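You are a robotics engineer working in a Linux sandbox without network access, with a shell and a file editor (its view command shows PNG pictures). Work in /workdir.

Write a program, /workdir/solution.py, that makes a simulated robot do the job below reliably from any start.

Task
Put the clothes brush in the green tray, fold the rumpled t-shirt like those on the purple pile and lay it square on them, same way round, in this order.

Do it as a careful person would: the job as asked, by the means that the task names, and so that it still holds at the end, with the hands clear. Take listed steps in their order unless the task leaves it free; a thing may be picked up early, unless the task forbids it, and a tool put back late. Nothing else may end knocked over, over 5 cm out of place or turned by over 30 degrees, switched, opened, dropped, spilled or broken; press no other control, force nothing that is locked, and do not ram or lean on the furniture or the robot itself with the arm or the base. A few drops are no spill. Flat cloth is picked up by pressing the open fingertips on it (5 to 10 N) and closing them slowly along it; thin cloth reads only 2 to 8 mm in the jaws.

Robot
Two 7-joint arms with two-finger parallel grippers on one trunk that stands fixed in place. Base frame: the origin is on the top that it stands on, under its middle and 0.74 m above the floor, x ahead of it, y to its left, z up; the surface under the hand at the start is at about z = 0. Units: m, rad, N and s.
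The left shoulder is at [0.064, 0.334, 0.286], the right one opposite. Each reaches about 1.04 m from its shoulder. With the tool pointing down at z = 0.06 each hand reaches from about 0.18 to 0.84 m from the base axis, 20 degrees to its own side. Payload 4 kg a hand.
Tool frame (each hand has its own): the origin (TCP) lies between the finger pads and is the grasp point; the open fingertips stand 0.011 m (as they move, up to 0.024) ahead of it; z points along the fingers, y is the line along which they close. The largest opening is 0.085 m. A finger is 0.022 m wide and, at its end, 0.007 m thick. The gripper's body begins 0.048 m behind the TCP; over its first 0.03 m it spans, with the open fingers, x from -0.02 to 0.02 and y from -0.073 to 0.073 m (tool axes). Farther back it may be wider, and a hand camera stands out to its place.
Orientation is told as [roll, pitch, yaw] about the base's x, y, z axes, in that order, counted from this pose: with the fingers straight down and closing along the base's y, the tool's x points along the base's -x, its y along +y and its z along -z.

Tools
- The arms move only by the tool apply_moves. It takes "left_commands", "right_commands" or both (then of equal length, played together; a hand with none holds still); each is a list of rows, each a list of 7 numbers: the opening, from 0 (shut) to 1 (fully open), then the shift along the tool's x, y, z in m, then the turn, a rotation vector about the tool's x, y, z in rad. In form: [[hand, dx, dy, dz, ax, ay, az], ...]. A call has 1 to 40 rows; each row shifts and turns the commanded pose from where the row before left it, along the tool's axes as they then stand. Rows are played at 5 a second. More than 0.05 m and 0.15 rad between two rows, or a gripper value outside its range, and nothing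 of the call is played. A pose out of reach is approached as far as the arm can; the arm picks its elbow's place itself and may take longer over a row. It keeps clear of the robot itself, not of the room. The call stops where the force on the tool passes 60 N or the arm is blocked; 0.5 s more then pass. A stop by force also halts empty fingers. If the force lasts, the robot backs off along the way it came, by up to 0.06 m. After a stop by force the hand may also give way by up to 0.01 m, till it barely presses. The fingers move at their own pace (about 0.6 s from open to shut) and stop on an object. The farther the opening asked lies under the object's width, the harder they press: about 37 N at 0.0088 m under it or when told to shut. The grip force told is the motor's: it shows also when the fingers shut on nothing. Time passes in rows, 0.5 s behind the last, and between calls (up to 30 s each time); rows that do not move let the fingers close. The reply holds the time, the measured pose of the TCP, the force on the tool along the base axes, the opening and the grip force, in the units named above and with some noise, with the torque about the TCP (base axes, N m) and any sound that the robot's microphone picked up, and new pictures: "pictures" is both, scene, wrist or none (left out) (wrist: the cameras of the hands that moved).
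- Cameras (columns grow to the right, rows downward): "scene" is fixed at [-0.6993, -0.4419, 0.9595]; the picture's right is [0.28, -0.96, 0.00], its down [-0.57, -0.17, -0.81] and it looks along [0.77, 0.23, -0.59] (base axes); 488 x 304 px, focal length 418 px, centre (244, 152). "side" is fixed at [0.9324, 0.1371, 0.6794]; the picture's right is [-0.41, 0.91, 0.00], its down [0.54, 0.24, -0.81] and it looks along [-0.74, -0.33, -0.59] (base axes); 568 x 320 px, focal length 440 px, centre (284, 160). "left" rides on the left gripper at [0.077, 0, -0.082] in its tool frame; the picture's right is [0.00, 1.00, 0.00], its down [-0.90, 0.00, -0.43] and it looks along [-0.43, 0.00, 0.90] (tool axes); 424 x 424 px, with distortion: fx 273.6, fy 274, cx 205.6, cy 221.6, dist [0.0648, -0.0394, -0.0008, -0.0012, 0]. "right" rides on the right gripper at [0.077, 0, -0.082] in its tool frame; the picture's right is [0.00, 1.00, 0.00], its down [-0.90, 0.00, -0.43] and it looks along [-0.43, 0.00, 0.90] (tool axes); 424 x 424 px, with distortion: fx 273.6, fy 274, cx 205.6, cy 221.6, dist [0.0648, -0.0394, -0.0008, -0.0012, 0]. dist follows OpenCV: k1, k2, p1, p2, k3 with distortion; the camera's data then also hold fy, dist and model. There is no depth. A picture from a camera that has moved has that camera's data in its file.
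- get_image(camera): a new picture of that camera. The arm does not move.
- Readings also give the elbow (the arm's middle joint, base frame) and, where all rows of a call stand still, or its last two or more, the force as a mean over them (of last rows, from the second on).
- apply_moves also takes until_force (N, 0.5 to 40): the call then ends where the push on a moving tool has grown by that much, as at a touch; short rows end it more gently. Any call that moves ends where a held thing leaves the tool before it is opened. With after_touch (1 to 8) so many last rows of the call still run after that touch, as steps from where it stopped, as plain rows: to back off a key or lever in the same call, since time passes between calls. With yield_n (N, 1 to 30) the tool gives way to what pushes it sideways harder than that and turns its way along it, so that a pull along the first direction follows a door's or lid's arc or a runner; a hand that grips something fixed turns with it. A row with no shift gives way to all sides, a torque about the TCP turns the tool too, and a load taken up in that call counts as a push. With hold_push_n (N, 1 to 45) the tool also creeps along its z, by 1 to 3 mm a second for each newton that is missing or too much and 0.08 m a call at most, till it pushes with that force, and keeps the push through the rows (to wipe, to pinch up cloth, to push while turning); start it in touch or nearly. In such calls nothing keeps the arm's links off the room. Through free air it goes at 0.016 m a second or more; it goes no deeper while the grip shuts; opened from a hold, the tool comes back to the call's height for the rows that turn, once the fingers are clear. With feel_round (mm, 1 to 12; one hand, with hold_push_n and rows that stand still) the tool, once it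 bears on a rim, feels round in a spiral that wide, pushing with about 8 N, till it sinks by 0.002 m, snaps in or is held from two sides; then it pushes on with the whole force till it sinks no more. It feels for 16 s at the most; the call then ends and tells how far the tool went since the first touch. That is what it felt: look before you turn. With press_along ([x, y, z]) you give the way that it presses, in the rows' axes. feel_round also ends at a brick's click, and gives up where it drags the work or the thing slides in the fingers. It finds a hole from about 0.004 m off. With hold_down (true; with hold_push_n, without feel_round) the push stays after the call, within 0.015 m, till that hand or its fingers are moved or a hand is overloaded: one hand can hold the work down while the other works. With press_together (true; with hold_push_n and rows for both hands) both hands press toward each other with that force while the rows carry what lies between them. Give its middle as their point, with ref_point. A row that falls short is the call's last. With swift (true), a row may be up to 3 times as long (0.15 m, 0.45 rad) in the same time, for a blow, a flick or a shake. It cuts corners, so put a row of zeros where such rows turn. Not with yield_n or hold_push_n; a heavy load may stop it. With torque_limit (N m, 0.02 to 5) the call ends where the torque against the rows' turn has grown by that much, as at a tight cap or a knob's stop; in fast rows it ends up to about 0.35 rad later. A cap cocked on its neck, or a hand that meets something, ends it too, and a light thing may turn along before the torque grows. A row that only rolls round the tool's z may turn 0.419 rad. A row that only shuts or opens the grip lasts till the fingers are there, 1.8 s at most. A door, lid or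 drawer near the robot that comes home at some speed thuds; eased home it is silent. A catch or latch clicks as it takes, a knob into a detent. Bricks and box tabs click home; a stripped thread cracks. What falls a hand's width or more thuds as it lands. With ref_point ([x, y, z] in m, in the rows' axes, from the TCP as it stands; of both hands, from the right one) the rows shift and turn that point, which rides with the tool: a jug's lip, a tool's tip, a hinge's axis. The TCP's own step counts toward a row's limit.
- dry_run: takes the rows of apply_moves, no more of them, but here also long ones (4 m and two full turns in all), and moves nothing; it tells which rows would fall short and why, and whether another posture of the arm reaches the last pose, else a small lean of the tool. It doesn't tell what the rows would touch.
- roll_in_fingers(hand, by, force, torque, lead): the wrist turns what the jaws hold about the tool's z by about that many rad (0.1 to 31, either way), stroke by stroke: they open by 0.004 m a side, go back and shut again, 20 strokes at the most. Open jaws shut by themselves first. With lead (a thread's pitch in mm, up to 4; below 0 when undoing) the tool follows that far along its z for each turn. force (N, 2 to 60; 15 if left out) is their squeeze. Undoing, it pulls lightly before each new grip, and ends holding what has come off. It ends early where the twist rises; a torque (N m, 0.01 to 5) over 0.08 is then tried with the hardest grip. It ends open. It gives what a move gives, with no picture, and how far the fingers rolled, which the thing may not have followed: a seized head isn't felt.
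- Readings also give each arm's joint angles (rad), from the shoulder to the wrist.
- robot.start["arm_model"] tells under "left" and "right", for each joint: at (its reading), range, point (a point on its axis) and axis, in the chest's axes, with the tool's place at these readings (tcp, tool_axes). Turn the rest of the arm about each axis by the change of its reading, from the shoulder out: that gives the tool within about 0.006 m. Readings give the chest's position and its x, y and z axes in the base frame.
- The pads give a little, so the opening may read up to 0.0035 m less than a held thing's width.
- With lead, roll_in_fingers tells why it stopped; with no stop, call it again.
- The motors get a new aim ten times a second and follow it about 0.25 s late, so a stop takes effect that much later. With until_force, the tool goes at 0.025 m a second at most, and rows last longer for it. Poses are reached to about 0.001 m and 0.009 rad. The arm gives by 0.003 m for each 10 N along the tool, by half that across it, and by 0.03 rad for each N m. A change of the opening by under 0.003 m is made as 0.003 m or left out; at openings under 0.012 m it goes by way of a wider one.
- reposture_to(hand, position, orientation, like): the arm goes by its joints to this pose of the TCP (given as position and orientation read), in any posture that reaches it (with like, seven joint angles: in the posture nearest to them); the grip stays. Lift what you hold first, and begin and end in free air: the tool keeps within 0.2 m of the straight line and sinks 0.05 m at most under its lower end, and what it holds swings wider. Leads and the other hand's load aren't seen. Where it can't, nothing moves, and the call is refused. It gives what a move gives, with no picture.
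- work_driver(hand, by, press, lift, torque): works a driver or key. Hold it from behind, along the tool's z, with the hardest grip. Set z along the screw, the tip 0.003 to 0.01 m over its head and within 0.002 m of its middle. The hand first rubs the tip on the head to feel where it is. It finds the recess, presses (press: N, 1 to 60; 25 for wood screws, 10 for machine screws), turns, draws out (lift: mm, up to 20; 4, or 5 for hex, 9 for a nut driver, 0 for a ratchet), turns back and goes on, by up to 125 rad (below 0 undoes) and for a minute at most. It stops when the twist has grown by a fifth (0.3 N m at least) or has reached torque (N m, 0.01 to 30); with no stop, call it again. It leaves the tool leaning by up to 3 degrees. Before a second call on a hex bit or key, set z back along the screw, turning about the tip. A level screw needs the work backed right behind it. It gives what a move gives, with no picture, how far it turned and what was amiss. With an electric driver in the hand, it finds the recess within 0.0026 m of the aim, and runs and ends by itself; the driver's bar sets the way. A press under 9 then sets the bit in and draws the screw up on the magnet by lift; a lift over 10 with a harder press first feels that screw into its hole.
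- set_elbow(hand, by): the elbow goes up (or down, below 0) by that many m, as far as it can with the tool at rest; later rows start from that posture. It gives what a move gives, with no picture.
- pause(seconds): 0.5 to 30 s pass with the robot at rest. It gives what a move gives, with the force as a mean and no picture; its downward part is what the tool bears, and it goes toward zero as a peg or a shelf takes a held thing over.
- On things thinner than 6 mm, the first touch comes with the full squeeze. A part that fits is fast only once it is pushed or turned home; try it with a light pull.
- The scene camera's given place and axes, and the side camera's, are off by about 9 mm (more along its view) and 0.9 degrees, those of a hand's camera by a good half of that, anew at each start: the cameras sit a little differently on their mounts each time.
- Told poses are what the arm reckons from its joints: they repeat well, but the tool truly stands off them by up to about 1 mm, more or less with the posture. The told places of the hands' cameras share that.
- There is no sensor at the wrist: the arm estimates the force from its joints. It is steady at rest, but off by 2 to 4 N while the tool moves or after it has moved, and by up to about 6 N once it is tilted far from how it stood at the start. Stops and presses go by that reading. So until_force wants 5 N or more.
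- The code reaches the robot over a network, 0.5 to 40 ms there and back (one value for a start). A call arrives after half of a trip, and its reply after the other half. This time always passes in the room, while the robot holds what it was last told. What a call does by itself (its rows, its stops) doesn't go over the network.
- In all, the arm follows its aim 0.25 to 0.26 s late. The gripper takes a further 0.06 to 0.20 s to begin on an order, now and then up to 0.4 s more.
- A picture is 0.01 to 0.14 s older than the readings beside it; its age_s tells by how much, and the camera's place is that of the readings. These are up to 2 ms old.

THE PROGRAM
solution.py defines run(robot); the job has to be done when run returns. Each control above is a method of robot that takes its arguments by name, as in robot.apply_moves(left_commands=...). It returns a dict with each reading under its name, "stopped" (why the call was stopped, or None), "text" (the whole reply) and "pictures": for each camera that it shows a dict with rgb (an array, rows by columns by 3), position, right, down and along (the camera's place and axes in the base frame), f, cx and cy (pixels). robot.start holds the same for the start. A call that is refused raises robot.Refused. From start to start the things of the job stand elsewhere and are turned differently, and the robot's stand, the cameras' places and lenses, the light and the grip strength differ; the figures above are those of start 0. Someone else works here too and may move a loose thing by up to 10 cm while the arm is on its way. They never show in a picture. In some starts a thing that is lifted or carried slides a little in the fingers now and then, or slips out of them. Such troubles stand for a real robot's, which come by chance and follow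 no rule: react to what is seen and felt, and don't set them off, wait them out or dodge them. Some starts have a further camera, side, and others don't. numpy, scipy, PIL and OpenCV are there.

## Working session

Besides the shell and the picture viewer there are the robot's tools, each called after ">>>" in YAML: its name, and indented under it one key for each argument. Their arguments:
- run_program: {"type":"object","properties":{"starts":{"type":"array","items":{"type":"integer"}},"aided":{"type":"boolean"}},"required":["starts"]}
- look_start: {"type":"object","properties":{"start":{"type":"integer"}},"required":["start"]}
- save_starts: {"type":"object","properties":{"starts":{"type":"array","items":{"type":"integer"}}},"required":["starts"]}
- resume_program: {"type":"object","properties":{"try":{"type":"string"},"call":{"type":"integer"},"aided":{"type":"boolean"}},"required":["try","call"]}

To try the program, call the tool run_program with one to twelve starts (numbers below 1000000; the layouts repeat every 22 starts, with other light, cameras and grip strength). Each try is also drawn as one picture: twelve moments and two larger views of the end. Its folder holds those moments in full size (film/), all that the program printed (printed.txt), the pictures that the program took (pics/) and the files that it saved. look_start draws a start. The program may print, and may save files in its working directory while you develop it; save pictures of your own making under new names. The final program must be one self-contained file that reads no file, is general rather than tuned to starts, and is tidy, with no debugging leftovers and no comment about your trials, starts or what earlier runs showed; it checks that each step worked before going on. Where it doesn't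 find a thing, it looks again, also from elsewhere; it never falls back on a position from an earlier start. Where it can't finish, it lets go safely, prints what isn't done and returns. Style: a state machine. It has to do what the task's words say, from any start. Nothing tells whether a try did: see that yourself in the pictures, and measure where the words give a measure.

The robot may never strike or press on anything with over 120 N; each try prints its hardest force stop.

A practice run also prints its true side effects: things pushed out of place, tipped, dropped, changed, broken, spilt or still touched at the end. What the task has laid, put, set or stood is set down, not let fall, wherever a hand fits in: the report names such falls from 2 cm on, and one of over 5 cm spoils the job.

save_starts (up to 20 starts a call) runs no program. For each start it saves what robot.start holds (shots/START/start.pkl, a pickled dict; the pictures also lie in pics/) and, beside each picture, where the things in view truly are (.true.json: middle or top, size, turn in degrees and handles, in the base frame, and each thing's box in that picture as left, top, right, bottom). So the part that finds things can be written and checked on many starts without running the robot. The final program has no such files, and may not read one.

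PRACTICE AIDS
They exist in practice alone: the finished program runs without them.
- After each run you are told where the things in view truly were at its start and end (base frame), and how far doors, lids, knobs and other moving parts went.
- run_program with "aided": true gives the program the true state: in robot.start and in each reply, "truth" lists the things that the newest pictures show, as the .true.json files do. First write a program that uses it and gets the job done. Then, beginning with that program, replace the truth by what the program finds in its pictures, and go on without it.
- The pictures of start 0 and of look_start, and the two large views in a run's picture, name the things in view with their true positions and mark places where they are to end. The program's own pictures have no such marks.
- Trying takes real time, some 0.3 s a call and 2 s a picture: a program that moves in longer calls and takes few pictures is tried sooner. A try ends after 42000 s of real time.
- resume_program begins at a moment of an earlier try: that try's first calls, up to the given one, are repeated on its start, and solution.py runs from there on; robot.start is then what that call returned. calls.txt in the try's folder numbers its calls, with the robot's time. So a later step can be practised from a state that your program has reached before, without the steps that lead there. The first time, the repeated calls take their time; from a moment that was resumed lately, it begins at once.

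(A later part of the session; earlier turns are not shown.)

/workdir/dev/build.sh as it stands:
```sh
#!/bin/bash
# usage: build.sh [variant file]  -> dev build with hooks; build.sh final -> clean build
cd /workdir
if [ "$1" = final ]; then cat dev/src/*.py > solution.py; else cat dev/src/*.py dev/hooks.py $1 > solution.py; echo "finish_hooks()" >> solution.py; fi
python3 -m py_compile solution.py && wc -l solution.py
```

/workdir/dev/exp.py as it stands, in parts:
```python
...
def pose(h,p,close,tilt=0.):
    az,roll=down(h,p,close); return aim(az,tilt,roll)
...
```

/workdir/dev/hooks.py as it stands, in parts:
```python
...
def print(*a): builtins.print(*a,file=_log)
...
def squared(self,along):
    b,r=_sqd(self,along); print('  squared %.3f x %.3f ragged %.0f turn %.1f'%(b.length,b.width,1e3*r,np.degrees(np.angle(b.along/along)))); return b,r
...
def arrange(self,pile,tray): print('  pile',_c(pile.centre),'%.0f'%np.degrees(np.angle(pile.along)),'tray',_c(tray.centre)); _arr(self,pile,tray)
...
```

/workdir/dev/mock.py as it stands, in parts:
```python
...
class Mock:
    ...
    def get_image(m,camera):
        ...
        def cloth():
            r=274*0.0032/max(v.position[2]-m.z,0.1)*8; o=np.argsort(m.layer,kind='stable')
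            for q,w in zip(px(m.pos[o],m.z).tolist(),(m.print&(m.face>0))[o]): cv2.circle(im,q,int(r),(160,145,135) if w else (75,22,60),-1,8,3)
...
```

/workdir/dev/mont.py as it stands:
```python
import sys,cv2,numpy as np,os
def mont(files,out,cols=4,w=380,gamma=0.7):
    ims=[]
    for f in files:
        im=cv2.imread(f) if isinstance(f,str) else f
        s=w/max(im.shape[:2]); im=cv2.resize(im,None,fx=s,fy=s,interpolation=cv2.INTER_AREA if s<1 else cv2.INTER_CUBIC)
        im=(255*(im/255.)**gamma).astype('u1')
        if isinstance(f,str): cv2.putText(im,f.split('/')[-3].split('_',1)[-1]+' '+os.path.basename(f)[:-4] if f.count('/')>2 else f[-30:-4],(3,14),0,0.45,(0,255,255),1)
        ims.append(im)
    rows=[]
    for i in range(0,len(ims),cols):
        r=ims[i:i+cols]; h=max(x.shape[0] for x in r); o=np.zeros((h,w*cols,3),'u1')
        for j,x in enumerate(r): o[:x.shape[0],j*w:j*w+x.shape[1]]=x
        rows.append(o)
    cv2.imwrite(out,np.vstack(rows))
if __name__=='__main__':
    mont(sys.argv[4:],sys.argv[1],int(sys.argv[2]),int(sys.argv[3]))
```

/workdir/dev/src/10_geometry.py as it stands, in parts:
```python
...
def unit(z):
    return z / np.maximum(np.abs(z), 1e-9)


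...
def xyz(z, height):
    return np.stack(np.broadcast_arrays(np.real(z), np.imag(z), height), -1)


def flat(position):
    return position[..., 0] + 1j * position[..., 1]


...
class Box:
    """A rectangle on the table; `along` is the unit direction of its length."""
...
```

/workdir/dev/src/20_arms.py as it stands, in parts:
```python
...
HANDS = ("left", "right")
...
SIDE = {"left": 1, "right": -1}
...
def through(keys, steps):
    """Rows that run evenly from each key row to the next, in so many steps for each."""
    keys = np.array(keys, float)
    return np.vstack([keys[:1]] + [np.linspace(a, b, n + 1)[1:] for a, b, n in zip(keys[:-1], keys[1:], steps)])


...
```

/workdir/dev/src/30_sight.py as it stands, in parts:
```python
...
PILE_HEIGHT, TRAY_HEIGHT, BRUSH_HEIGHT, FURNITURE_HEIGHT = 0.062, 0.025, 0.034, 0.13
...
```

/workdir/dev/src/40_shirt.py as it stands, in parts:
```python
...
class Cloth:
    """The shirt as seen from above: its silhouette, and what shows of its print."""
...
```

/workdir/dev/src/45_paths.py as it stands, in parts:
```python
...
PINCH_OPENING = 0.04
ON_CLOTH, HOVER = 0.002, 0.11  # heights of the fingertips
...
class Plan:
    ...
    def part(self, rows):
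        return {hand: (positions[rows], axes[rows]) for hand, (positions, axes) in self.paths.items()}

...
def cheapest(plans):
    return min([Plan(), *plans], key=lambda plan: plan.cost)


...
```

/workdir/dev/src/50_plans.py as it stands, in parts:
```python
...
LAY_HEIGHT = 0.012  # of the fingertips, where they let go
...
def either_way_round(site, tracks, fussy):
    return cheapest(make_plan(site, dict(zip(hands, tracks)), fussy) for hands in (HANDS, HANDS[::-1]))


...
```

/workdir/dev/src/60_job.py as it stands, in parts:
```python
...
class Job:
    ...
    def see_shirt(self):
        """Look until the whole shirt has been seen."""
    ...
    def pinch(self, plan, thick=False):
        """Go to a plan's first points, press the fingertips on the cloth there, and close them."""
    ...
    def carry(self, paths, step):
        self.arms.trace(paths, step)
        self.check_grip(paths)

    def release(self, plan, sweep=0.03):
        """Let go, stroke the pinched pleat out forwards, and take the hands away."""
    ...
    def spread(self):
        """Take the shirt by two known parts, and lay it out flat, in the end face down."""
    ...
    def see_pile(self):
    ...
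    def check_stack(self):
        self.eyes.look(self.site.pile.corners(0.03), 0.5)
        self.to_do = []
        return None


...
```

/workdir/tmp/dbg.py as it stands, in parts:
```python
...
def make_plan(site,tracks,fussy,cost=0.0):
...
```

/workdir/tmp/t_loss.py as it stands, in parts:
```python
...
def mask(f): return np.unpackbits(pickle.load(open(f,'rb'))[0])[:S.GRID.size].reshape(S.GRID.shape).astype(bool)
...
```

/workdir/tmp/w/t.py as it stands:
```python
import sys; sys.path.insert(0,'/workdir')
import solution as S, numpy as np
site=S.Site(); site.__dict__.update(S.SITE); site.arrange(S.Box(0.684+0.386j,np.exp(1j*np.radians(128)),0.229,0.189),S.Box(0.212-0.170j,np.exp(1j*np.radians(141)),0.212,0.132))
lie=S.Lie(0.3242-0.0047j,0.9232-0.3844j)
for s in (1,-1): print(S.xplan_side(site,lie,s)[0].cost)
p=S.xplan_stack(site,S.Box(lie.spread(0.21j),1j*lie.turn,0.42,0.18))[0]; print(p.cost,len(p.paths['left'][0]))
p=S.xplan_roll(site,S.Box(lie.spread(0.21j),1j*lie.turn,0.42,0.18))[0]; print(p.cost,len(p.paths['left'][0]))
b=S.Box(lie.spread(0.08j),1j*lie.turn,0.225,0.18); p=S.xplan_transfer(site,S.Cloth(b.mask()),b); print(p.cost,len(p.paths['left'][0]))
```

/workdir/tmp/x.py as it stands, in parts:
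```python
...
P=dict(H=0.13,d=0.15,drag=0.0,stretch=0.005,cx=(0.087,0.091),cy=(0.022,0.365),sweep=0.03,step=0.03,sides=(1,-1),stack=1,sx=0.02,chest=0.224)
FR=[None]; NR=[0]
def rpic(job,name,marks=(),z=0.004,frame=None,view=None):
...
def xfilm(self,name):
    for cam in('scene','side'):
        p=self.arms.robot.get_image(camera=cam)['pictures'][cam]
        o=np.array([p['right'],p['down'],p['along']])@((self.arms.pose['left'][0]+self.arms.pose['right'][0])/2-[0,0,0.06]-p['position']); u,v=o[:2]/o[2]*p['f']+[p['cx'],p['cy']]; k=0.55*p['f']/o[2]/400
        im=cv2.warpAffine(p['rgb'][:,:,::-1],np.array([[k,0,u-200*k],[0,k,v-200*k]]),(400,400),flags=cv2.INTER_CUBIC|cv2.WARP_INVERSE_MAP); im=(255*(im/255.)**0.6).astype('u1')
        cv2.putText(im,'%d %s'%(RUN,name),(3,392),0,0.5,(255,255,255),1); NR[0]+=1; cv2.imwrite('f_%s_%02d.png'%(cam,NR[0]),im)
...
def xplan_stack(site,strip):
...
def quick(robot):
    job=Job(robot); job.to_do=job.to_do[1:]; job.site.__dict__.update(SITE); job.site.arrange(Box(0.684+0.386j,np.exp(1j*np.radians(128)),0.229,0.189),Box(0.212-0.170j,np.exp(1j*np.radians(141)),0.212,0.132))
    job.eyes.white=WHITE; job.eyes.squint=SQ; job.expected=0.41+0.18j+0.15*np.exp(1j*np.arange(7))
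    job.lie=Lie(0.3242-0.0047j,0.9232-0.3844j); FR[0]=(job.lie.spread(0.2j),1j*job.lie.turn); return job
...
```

```bash
cd /workdir && cat > dev/x7.py <<'EOF'
P.update(sx=0.024,chest=0.218,hh=0.19,hdrag=0.012,hopen=0.052,copen=0.05,cin=0.021,cx2=0.06,csweep=0.025)
def corners(job,name,frame=None):
    centre,up=frame or FR[0]
    for cam in('side','scene'):
        for t in job.arms.robot.get_image(camera=cam).get('truth') or []:
            if t['name']=='small t-shirt':
                q=np.array(t['own_corners']+[t['neck']]); o=(flat(q)-centre)/up
                print('  corners',name,*['(%.0f %.0f %.0f)'%(-1e3*a.imag,1e3*a.real,1e3*z) for a,z in zip(o,q[:,2])],'top %.3f'%t['top_z']); return
def hang_frame(job):
    a,b=(flat(job.arms.pose[h][0]) for h in HANDS); return (a+b)/2,unit(a-b)/1j
def xplan_under(site,strip):
    up=strip.along; start=strip.centre+up*(strip.length/2-P['chest']); half=strip.width/2-P['sx']
    y,z=through([(0,ON_CLOTH),(P['hh'],P['hh']),(-P['hdrag']+0.02,LAY_HEIGHT+0.012),(-P['hdrag'],LAY_HEIGHT+0.006)],[4,4,1]).T
    tracks=[np.column_stack([xyz(start+up*(y+1j*s*half),z),np.angle(up)+0*z]) for s in(1,-1)]
    return either_way_round(site,tracks,6.0),[flat(t[k]) for t in tracks for k in(0,-1)]
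def xplan_collar(site,cloth,packet):
    pile,out=site.pile,packet.along; lead=packet.length/2-0.008-P['cin']; start,end,hang=packet.centre+lead*out,pile.centre+lead*pile.along,packet.length/2+lead-0.02
    top,brink,low=PILE_HEIGHT+hang+0.035,PILE_HEIGHT+hang-0.03,PILE_HEIGHT+0.02; al=pile.along
    keys=[(start,0.001,0),(start-0.5*hang*out,0.6*hang,0),(start-0.8*hang*out,top,0),(end-(hang+0.05)*al,top,1),(end-(hang+0.05)*al,brink+0.005,1),(end-(hang-0.0)*al,brink,1),(end-0.035*al,low+0.006,1),(end,low,1)]
    x,y,z,share=through([(p.real,p.imag,*r) for p,*r in keys],[2,2,6,1,1,3,2]).T; plans=[]; half=P['cx2']
    for s in(1,-1):
        angle=np.angle(s*out)+share*(np.angle(s*al)-np.angle(s*out))
        plans.append(make_plan(site,{h:np.column_stack([xyz(x+1j*y+SIDE[h]*1j*half*np.exp(1j*angle),z),angle]) for h in HANDS},4.0))
    return cheapest(plans),start+np.array([1j,-1j])*half*out
def experiment(robot):
    global PINCH_OPENING
    job=quick(robot); job.see_shirt(); corners(job,'start')
    try:
        if P['half']:
            strip,_=job.cloth.squared(1j*job.lie.turn); o=(job.cloth.points-strip.centre)/strip.along; strip.width=np.ptp(o.imag[np.abs(o.real+0.014)<0.02])+0.004
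            plan,pts=xplan_under(job.site,strip); PINCH_OPENING=P['hopen']; job.pinch(plan); job.carry(plan.part(slice(2,6)),0.04); corners(job,'up'); xfilm(job,'up')
            job.carry(plan.part(slice(6,-1)),0.04); job.release(plan,0.02); job.see_shirt(); corners(job,'half')
        packet,_=job.cloth.squared(1j*job.lie.turn); job.see_pile(); plan,pts=xplan_collar(job.site,job.cloth,packet); rpic(job,'packet',pts); PINCH_OPENING=P['copen']
        job.pinch(plan); job.carry(plan.part(slice(2,12)),0.04); corners(job,'hang',hang_frame(job)); xfilm(job,'hang'); job.carry(plan.part(slice(12,-1)),0.035); xfilm(job,'low')
        job.release(plan,P['csweep']); job.check_stack(); corners(job,'end',(job.site.pile.centre,job.site.pile.along)); xfilm(job,'end')
    except Setback as e: print('setback',e); xfilm(job,'fail')
run=experiment
EOF
cat dev/x3.py dev/x4.py dev/x7.py > tmp/x.py; dev/build.sh tmp/x.py; cd tmp/w; sed -i '/xplan_roll/,$d' t.py; cat >> t.py <<'EOF'
p=S.xplan_under(site,S.Box(lie.spread(0.21j),1j*lie.turn,0.42,0.16))[0]; print(p.cost,len(p.paths['left'][0]))
b=S.Box(lie.spread(0.3j),1j*lie.turn,0.225,0.18); p=S.xplan_collar(site,S.Cloth(b.mask()),b)[0]; print(p.cost,len(p.paths['left'][0]))
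EOF
python3 t.py
```

```text
2104 solution.py
0.23653650283042155
0.40525758159256714
2.0939948376023763 20
0.8960826057538778 12
6.253765038530716 20
```

>>> resume_program:
  try: "025_start81"
  call: 135
  aided: true

```text
start 81: the program ran to its end; ended at 361 s after 56 calls; force stops 0; side effects: none; picture: runs/026_start81/film.png
truly, at the start (base frame, m): clothes brush middle [0.678, 0.387, 0.079], turned 50.0 degrees; green tray top [0.209, -0.172, 0.004], turned 51.0 degrees; small t-shirt middle [0.348, 0.197, 0.026], its own corners (two of the hem, then the upper outer ends) [[0.342, 0.215, 0.001], [0.316, 0.154, 0.001], [0.299, 0.115, 0.005], [0.368, 0.294, 0.001]], the middle of its top edge [0.255, 0.129, 0.001], 24% lying open; folded school t-shirt middle [0.687, 0.389, 0.052], turned 38.0 degrees; folded school t-shirt middle [0.694, 0.399, 0.031], turned 39.0 degrees; green tray middle [0.209, -0.172, 0.013], turned 51.0 degrees; folded school t-shirt middle [0.688, 0.401, 0.01], turned 36.0 degrees
truly, at the end (base frame, m): clothes brush middle [0.212, -0.171, 0.021], turned 51.0 degrees; green tray top [0.209, -0.172, 0.004], turned 51.0 degrees; small t-shirt middle [0.695, 0.342, 0.063], its own corners (two of the hem, then the upper outer ends) [[0.605, 0.336, 0.022], [0.647, 0.203, 0.01], [0.684, 0.283, 0.069], [0.681, 0.396, 0.063]], the middle of its top edge [0.622, 0.484, 0.061], 35% lying open; folded school t-shirt middle [0.687, 0.389, 0.052], turned 38.0 degrees; folded school t-shirt middle [0.694, 0.399, 0.031], turned 39.0 degrees; folded school t-shirt middle [0.688, 0.401, 0.01], turned 36.0 degrees
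```

```bash
cd /workdir && grep -v repost runs/026_start81/log.txt | sed 's/ dq\[[^]]*\]//g' | cut -c1-150 | grep -E "corners|squared|plan| n5 | n[0-9][0-9] "; cd runs/026_start81; python3 /workdir/dev/mont.py /workdir/tmp/a.png 5 310 f_s*_0[12].png r_*.png f_side_0[5-9].png f_scene_0[46].png p_*after.png
```

```text
  corners start (-3 -202 8) (-14 -203 2) (15 142 10) (35 140 1) (3 209 2) top 0.031
  squared 0.425 x 0.177 ragged 10 turn -0.1
  plan right (0.345,0.201) -> (0.338,0.190) lean 0.12 max 0.58 end 0.20 cost 1.00
  plan left (0.447,0.159) -> (0.444,0.148) lean 0.12 max 0.20 end 0.20 cost 1.00
   t282.2 +4.0 r75 n5 l [0.449 0.158 0.029] F[3 2 6] w7.0 r [0.345 0.202 0.029] F[-1 0 6] w7.0  
  corners up (29 180 2) (-23 181 2) (16 207 47) (-19 177 32) (-6 222 2) top 0.210
  corners half (27 147 2) (-36 143 7) (19 123 13) (-22 121 7) (-4 166 2) top 0.032
  squared 0.226 x 0.201 ragged 4 turn 1.5
  plan left (0.507,0.302) -> (0.675,0.493) lean 0.12 max 0.56 end 0.42 cost 4.29
  plan right (0.395,0.345) -> (0.583,0.411) lean 0.30 max 1.09 end 0.93 cost 4.29
   t333.5 +7.6 r208 n5 l [0.506 0.302 0.031] F[1 -1 15] w4.3 r [0.394 0.345 0.034] F[1 -1 9] w3.9  
   t340.3 +6.8 r140 n27 l [0.828 0.330 0.294] F[4 1 1] w3.5 r [0.737 0.246 0.290] F[-2 1 0] w3.1  
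  corners hang (99 -162 28) (164 -39 10) (66 -16 117) (-9 14 184) (-23 -11 268) top 0.294
   t343.9 +3.6 r80 n11 l [0.675 0.493 0.102] F[2 1 2] w3.5 r [0.583 0.410 0.099] F[-2 0 0] w3.1  
  corners end (-103 16 22) (-164 -109 10) (-82 -76 69) (-7 8 63) (11 113 61) top 0.111
```

View /workdir/tmp/a.png

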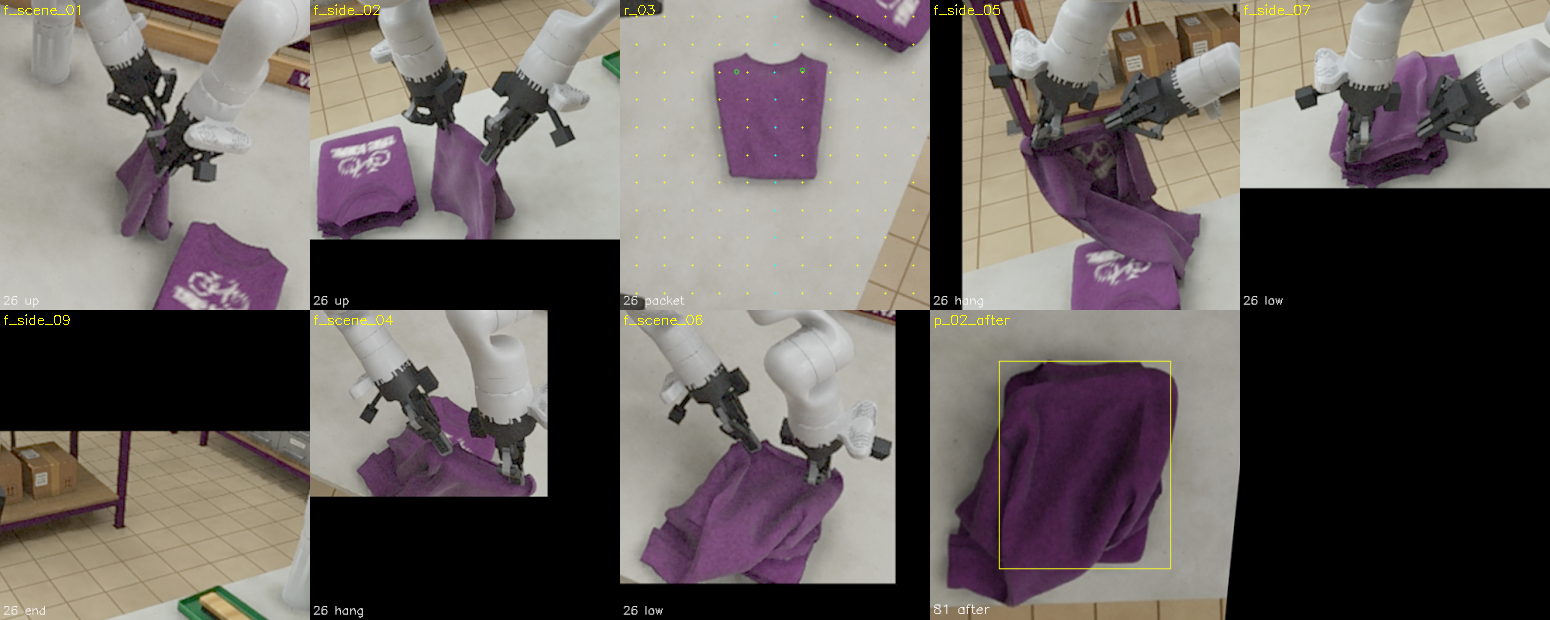

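```bash
cd /workdir
cat > dev/x8.py <<'EOF'
P.update(sx=0.03,chest=0.226,topen=0.052)
def experiment(robot):
    global PINCH_OPENING
    job=quick(robot); job.see_shirt()
    try:
        strip,_=job.cloth.squared(1j*job.lie.turn); o=(job.cloth.points-strip.centre)/strip.along; a=o.imag[np.abs(o.real+0.014)<0.02]; strip.width=np.ptp(a)+0.004; print('  width',strip.width,(a.max()+a.min())/2)
        job.site.arrange(Box(0.687+0.389j,np.exp(1j*np.radians(128)),0.229,0.189),job.site.tray); pile=job.site.pile
        plan,pts=xplan_stack(job.site,strip); PINCH_OPENING=P['topen']; job.pinch(plan)
        for a,b in((2,6),(6,12),(12,14),(14,16),(16,19)): job.carry(plan.part(slice(a,b)),0.035); corners(job,str(b),hang_frame(job)); xfilm(job,str(b))
        job.release(plan,0); job.check_stack(); corners(job,'end',(pile.centre,pile.along))
    except Setback as e: print('setback',e); xfilm(job,'fail')
run=experiment
EOF
cat dev/x3.py dev/x4.py dev/x7.py dev/x8.py > tmp/x.py; dev/build.sh tmp/x.py
```

```text
2116 solution.py
```

>>> resume_program:
  try: "025_start81"
  call: 135
  aided: true

```text
start 81: the program ran to its end; ended at 318 s after 40 calls; force stops 0; side effects: none; picture: runs/027_start81/film.png
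truly, at the start (base frame, m): clothes brush middle [0.678, 0.387, 0.079], turned 50.0 degrees; green tray top [0.209, -0.172, 0.004], turned 51.0 degrees; small t-shirt middle [0.348, 0.197, 0.026], its own corners (two of the hem, then the upper outer ends) [[0.342, 0.215, 0.001], [0.316, 0.154, 0.001], [0.299, 0.115, 0.005], [0.368, 0.294, 0.001]], the middle of its top edge [0.255, 0.129, 0.001], 24% lying open; folded school t-shirt middle [0.687, 0.389, 0.052], turned 38.0 degrees; folded school t-shirt middle [0.694, 0.399, 0.031], turned 39.0 degrees; green tray middle [0.209, -0.172, 0.013], turned 51.0 degrees; folded school t-shirt middle [0.688, 0.401, 0.01], turned 36.0 degrees
truly, at the end (base frame, m): clothes brush middle [0.212, -0.171, 0.021], turned 51.0 degrees; green tray top [0.209, -0.172, 0.004], turned 51.0 degrees; small t-shirt middle [0.712, 0.391, 0.075], its own corners (two of the hem, then the upper outer ends) [[0.752, 0.477, 0.025], [0.647, 0.433, 0.072], [0.68, 0.451, 0.077], [0.677, 0.49, 0.063]], the middle of its top edge [0.635, 0.477, 0.064], 29% lying open; folded school t-shirt middle [0.687, 0.389, 0.052], turned 38.0 degrees; folded school t-shirt middle [0.694, 0.399, 0.031], turned 39.0 degrees; folded school t-shirt middle [0.688, 0.401, 0.01], turned 36.0 degrees
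```

```bash
cd /workdir && grep -v repost runs/027_start81/log.txt | sed 's/ dq\[[^]]*\]//g' | cut -c1-150 | grep -E "corners|width|plan| n5 | n[0-9][0-9] "; cd runs/027_start81; python3 /workdir/dev/mont.py /workdir/tmp/a.png 5 310 f_scene_0[1357].png p_*after.png f_side_0[2468].png f_side_10.png
```

```text
  width 0.1601756743666024 -0.00029199964948964374
  plan left (0.438,0.153) -> (0.781,0.346) lean 0.36 max 0.69 end 0.27 cost 2.30
  plan right (0.346,0.192) -> (0.696,0.283) lean 0.00 max 1.17 end 0.92 cost 2.30
   t291.0 +8.1 r173 n5 l [0.443 0.152 0.030] F[0 1 9] w5.9 r [0.347 0.193 0.029] F[-0 -1 7] w6.2  
   t294.4 +3.4 r73 n12 l [0.505 0.306 0.319] F[2 -0 2] w5.1 r [0.408 0.337 0.317] F[-2 1 0] w5.1  
  corners 6 (-54 9 105) (18 -1 114) (-10 -28 137) (7 7 127) (0 -42 101) top 0.316
   t298.1 +3.7 r79 n15 l [0.633 0.532 0.318] F[-1 -1 2] w4.7 r [0.549 0.471 0.311] F[-0 3 -2] w5.1  
  corners 12 (-131 22 127) (-16 10 132) (-43 -11 150) (-63 -0 117) (-33 -36 116) top 0.330
  corners 14 (-129 28 51) (-4 -22 61) (-38 -24 73) (-61 -23 41) (-30 -45 42) top 0.254
   t302.1 +2.5 r52 n5 l [0.724 0.416 0.155] F[2 -1 1] w4.7 r [0.639 0.355 0.151] F[-2 2 1] w4.7  
  corners 16 (-105 -51 26) (5 -109 64) (-34 -109 66) (-50 -119 36) (-11 -127 20) top 0.163
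   t303.8 +1.7 r48 n5 l [0.781 0.346 0.105] F[1 1 3] w4.7 r [0.696 0.283 0.101] F[-2 1 2] w4.7  
  corners 19 (-109 -123 26) (4 -150 73) (-34 -144 78) (-54 -178 64) (-14 -192 66) top 0.112
  corners end (105 29 25) (-4 59 72) (33 53 77) (54 86 63) (13 101 64) top 0.107
```

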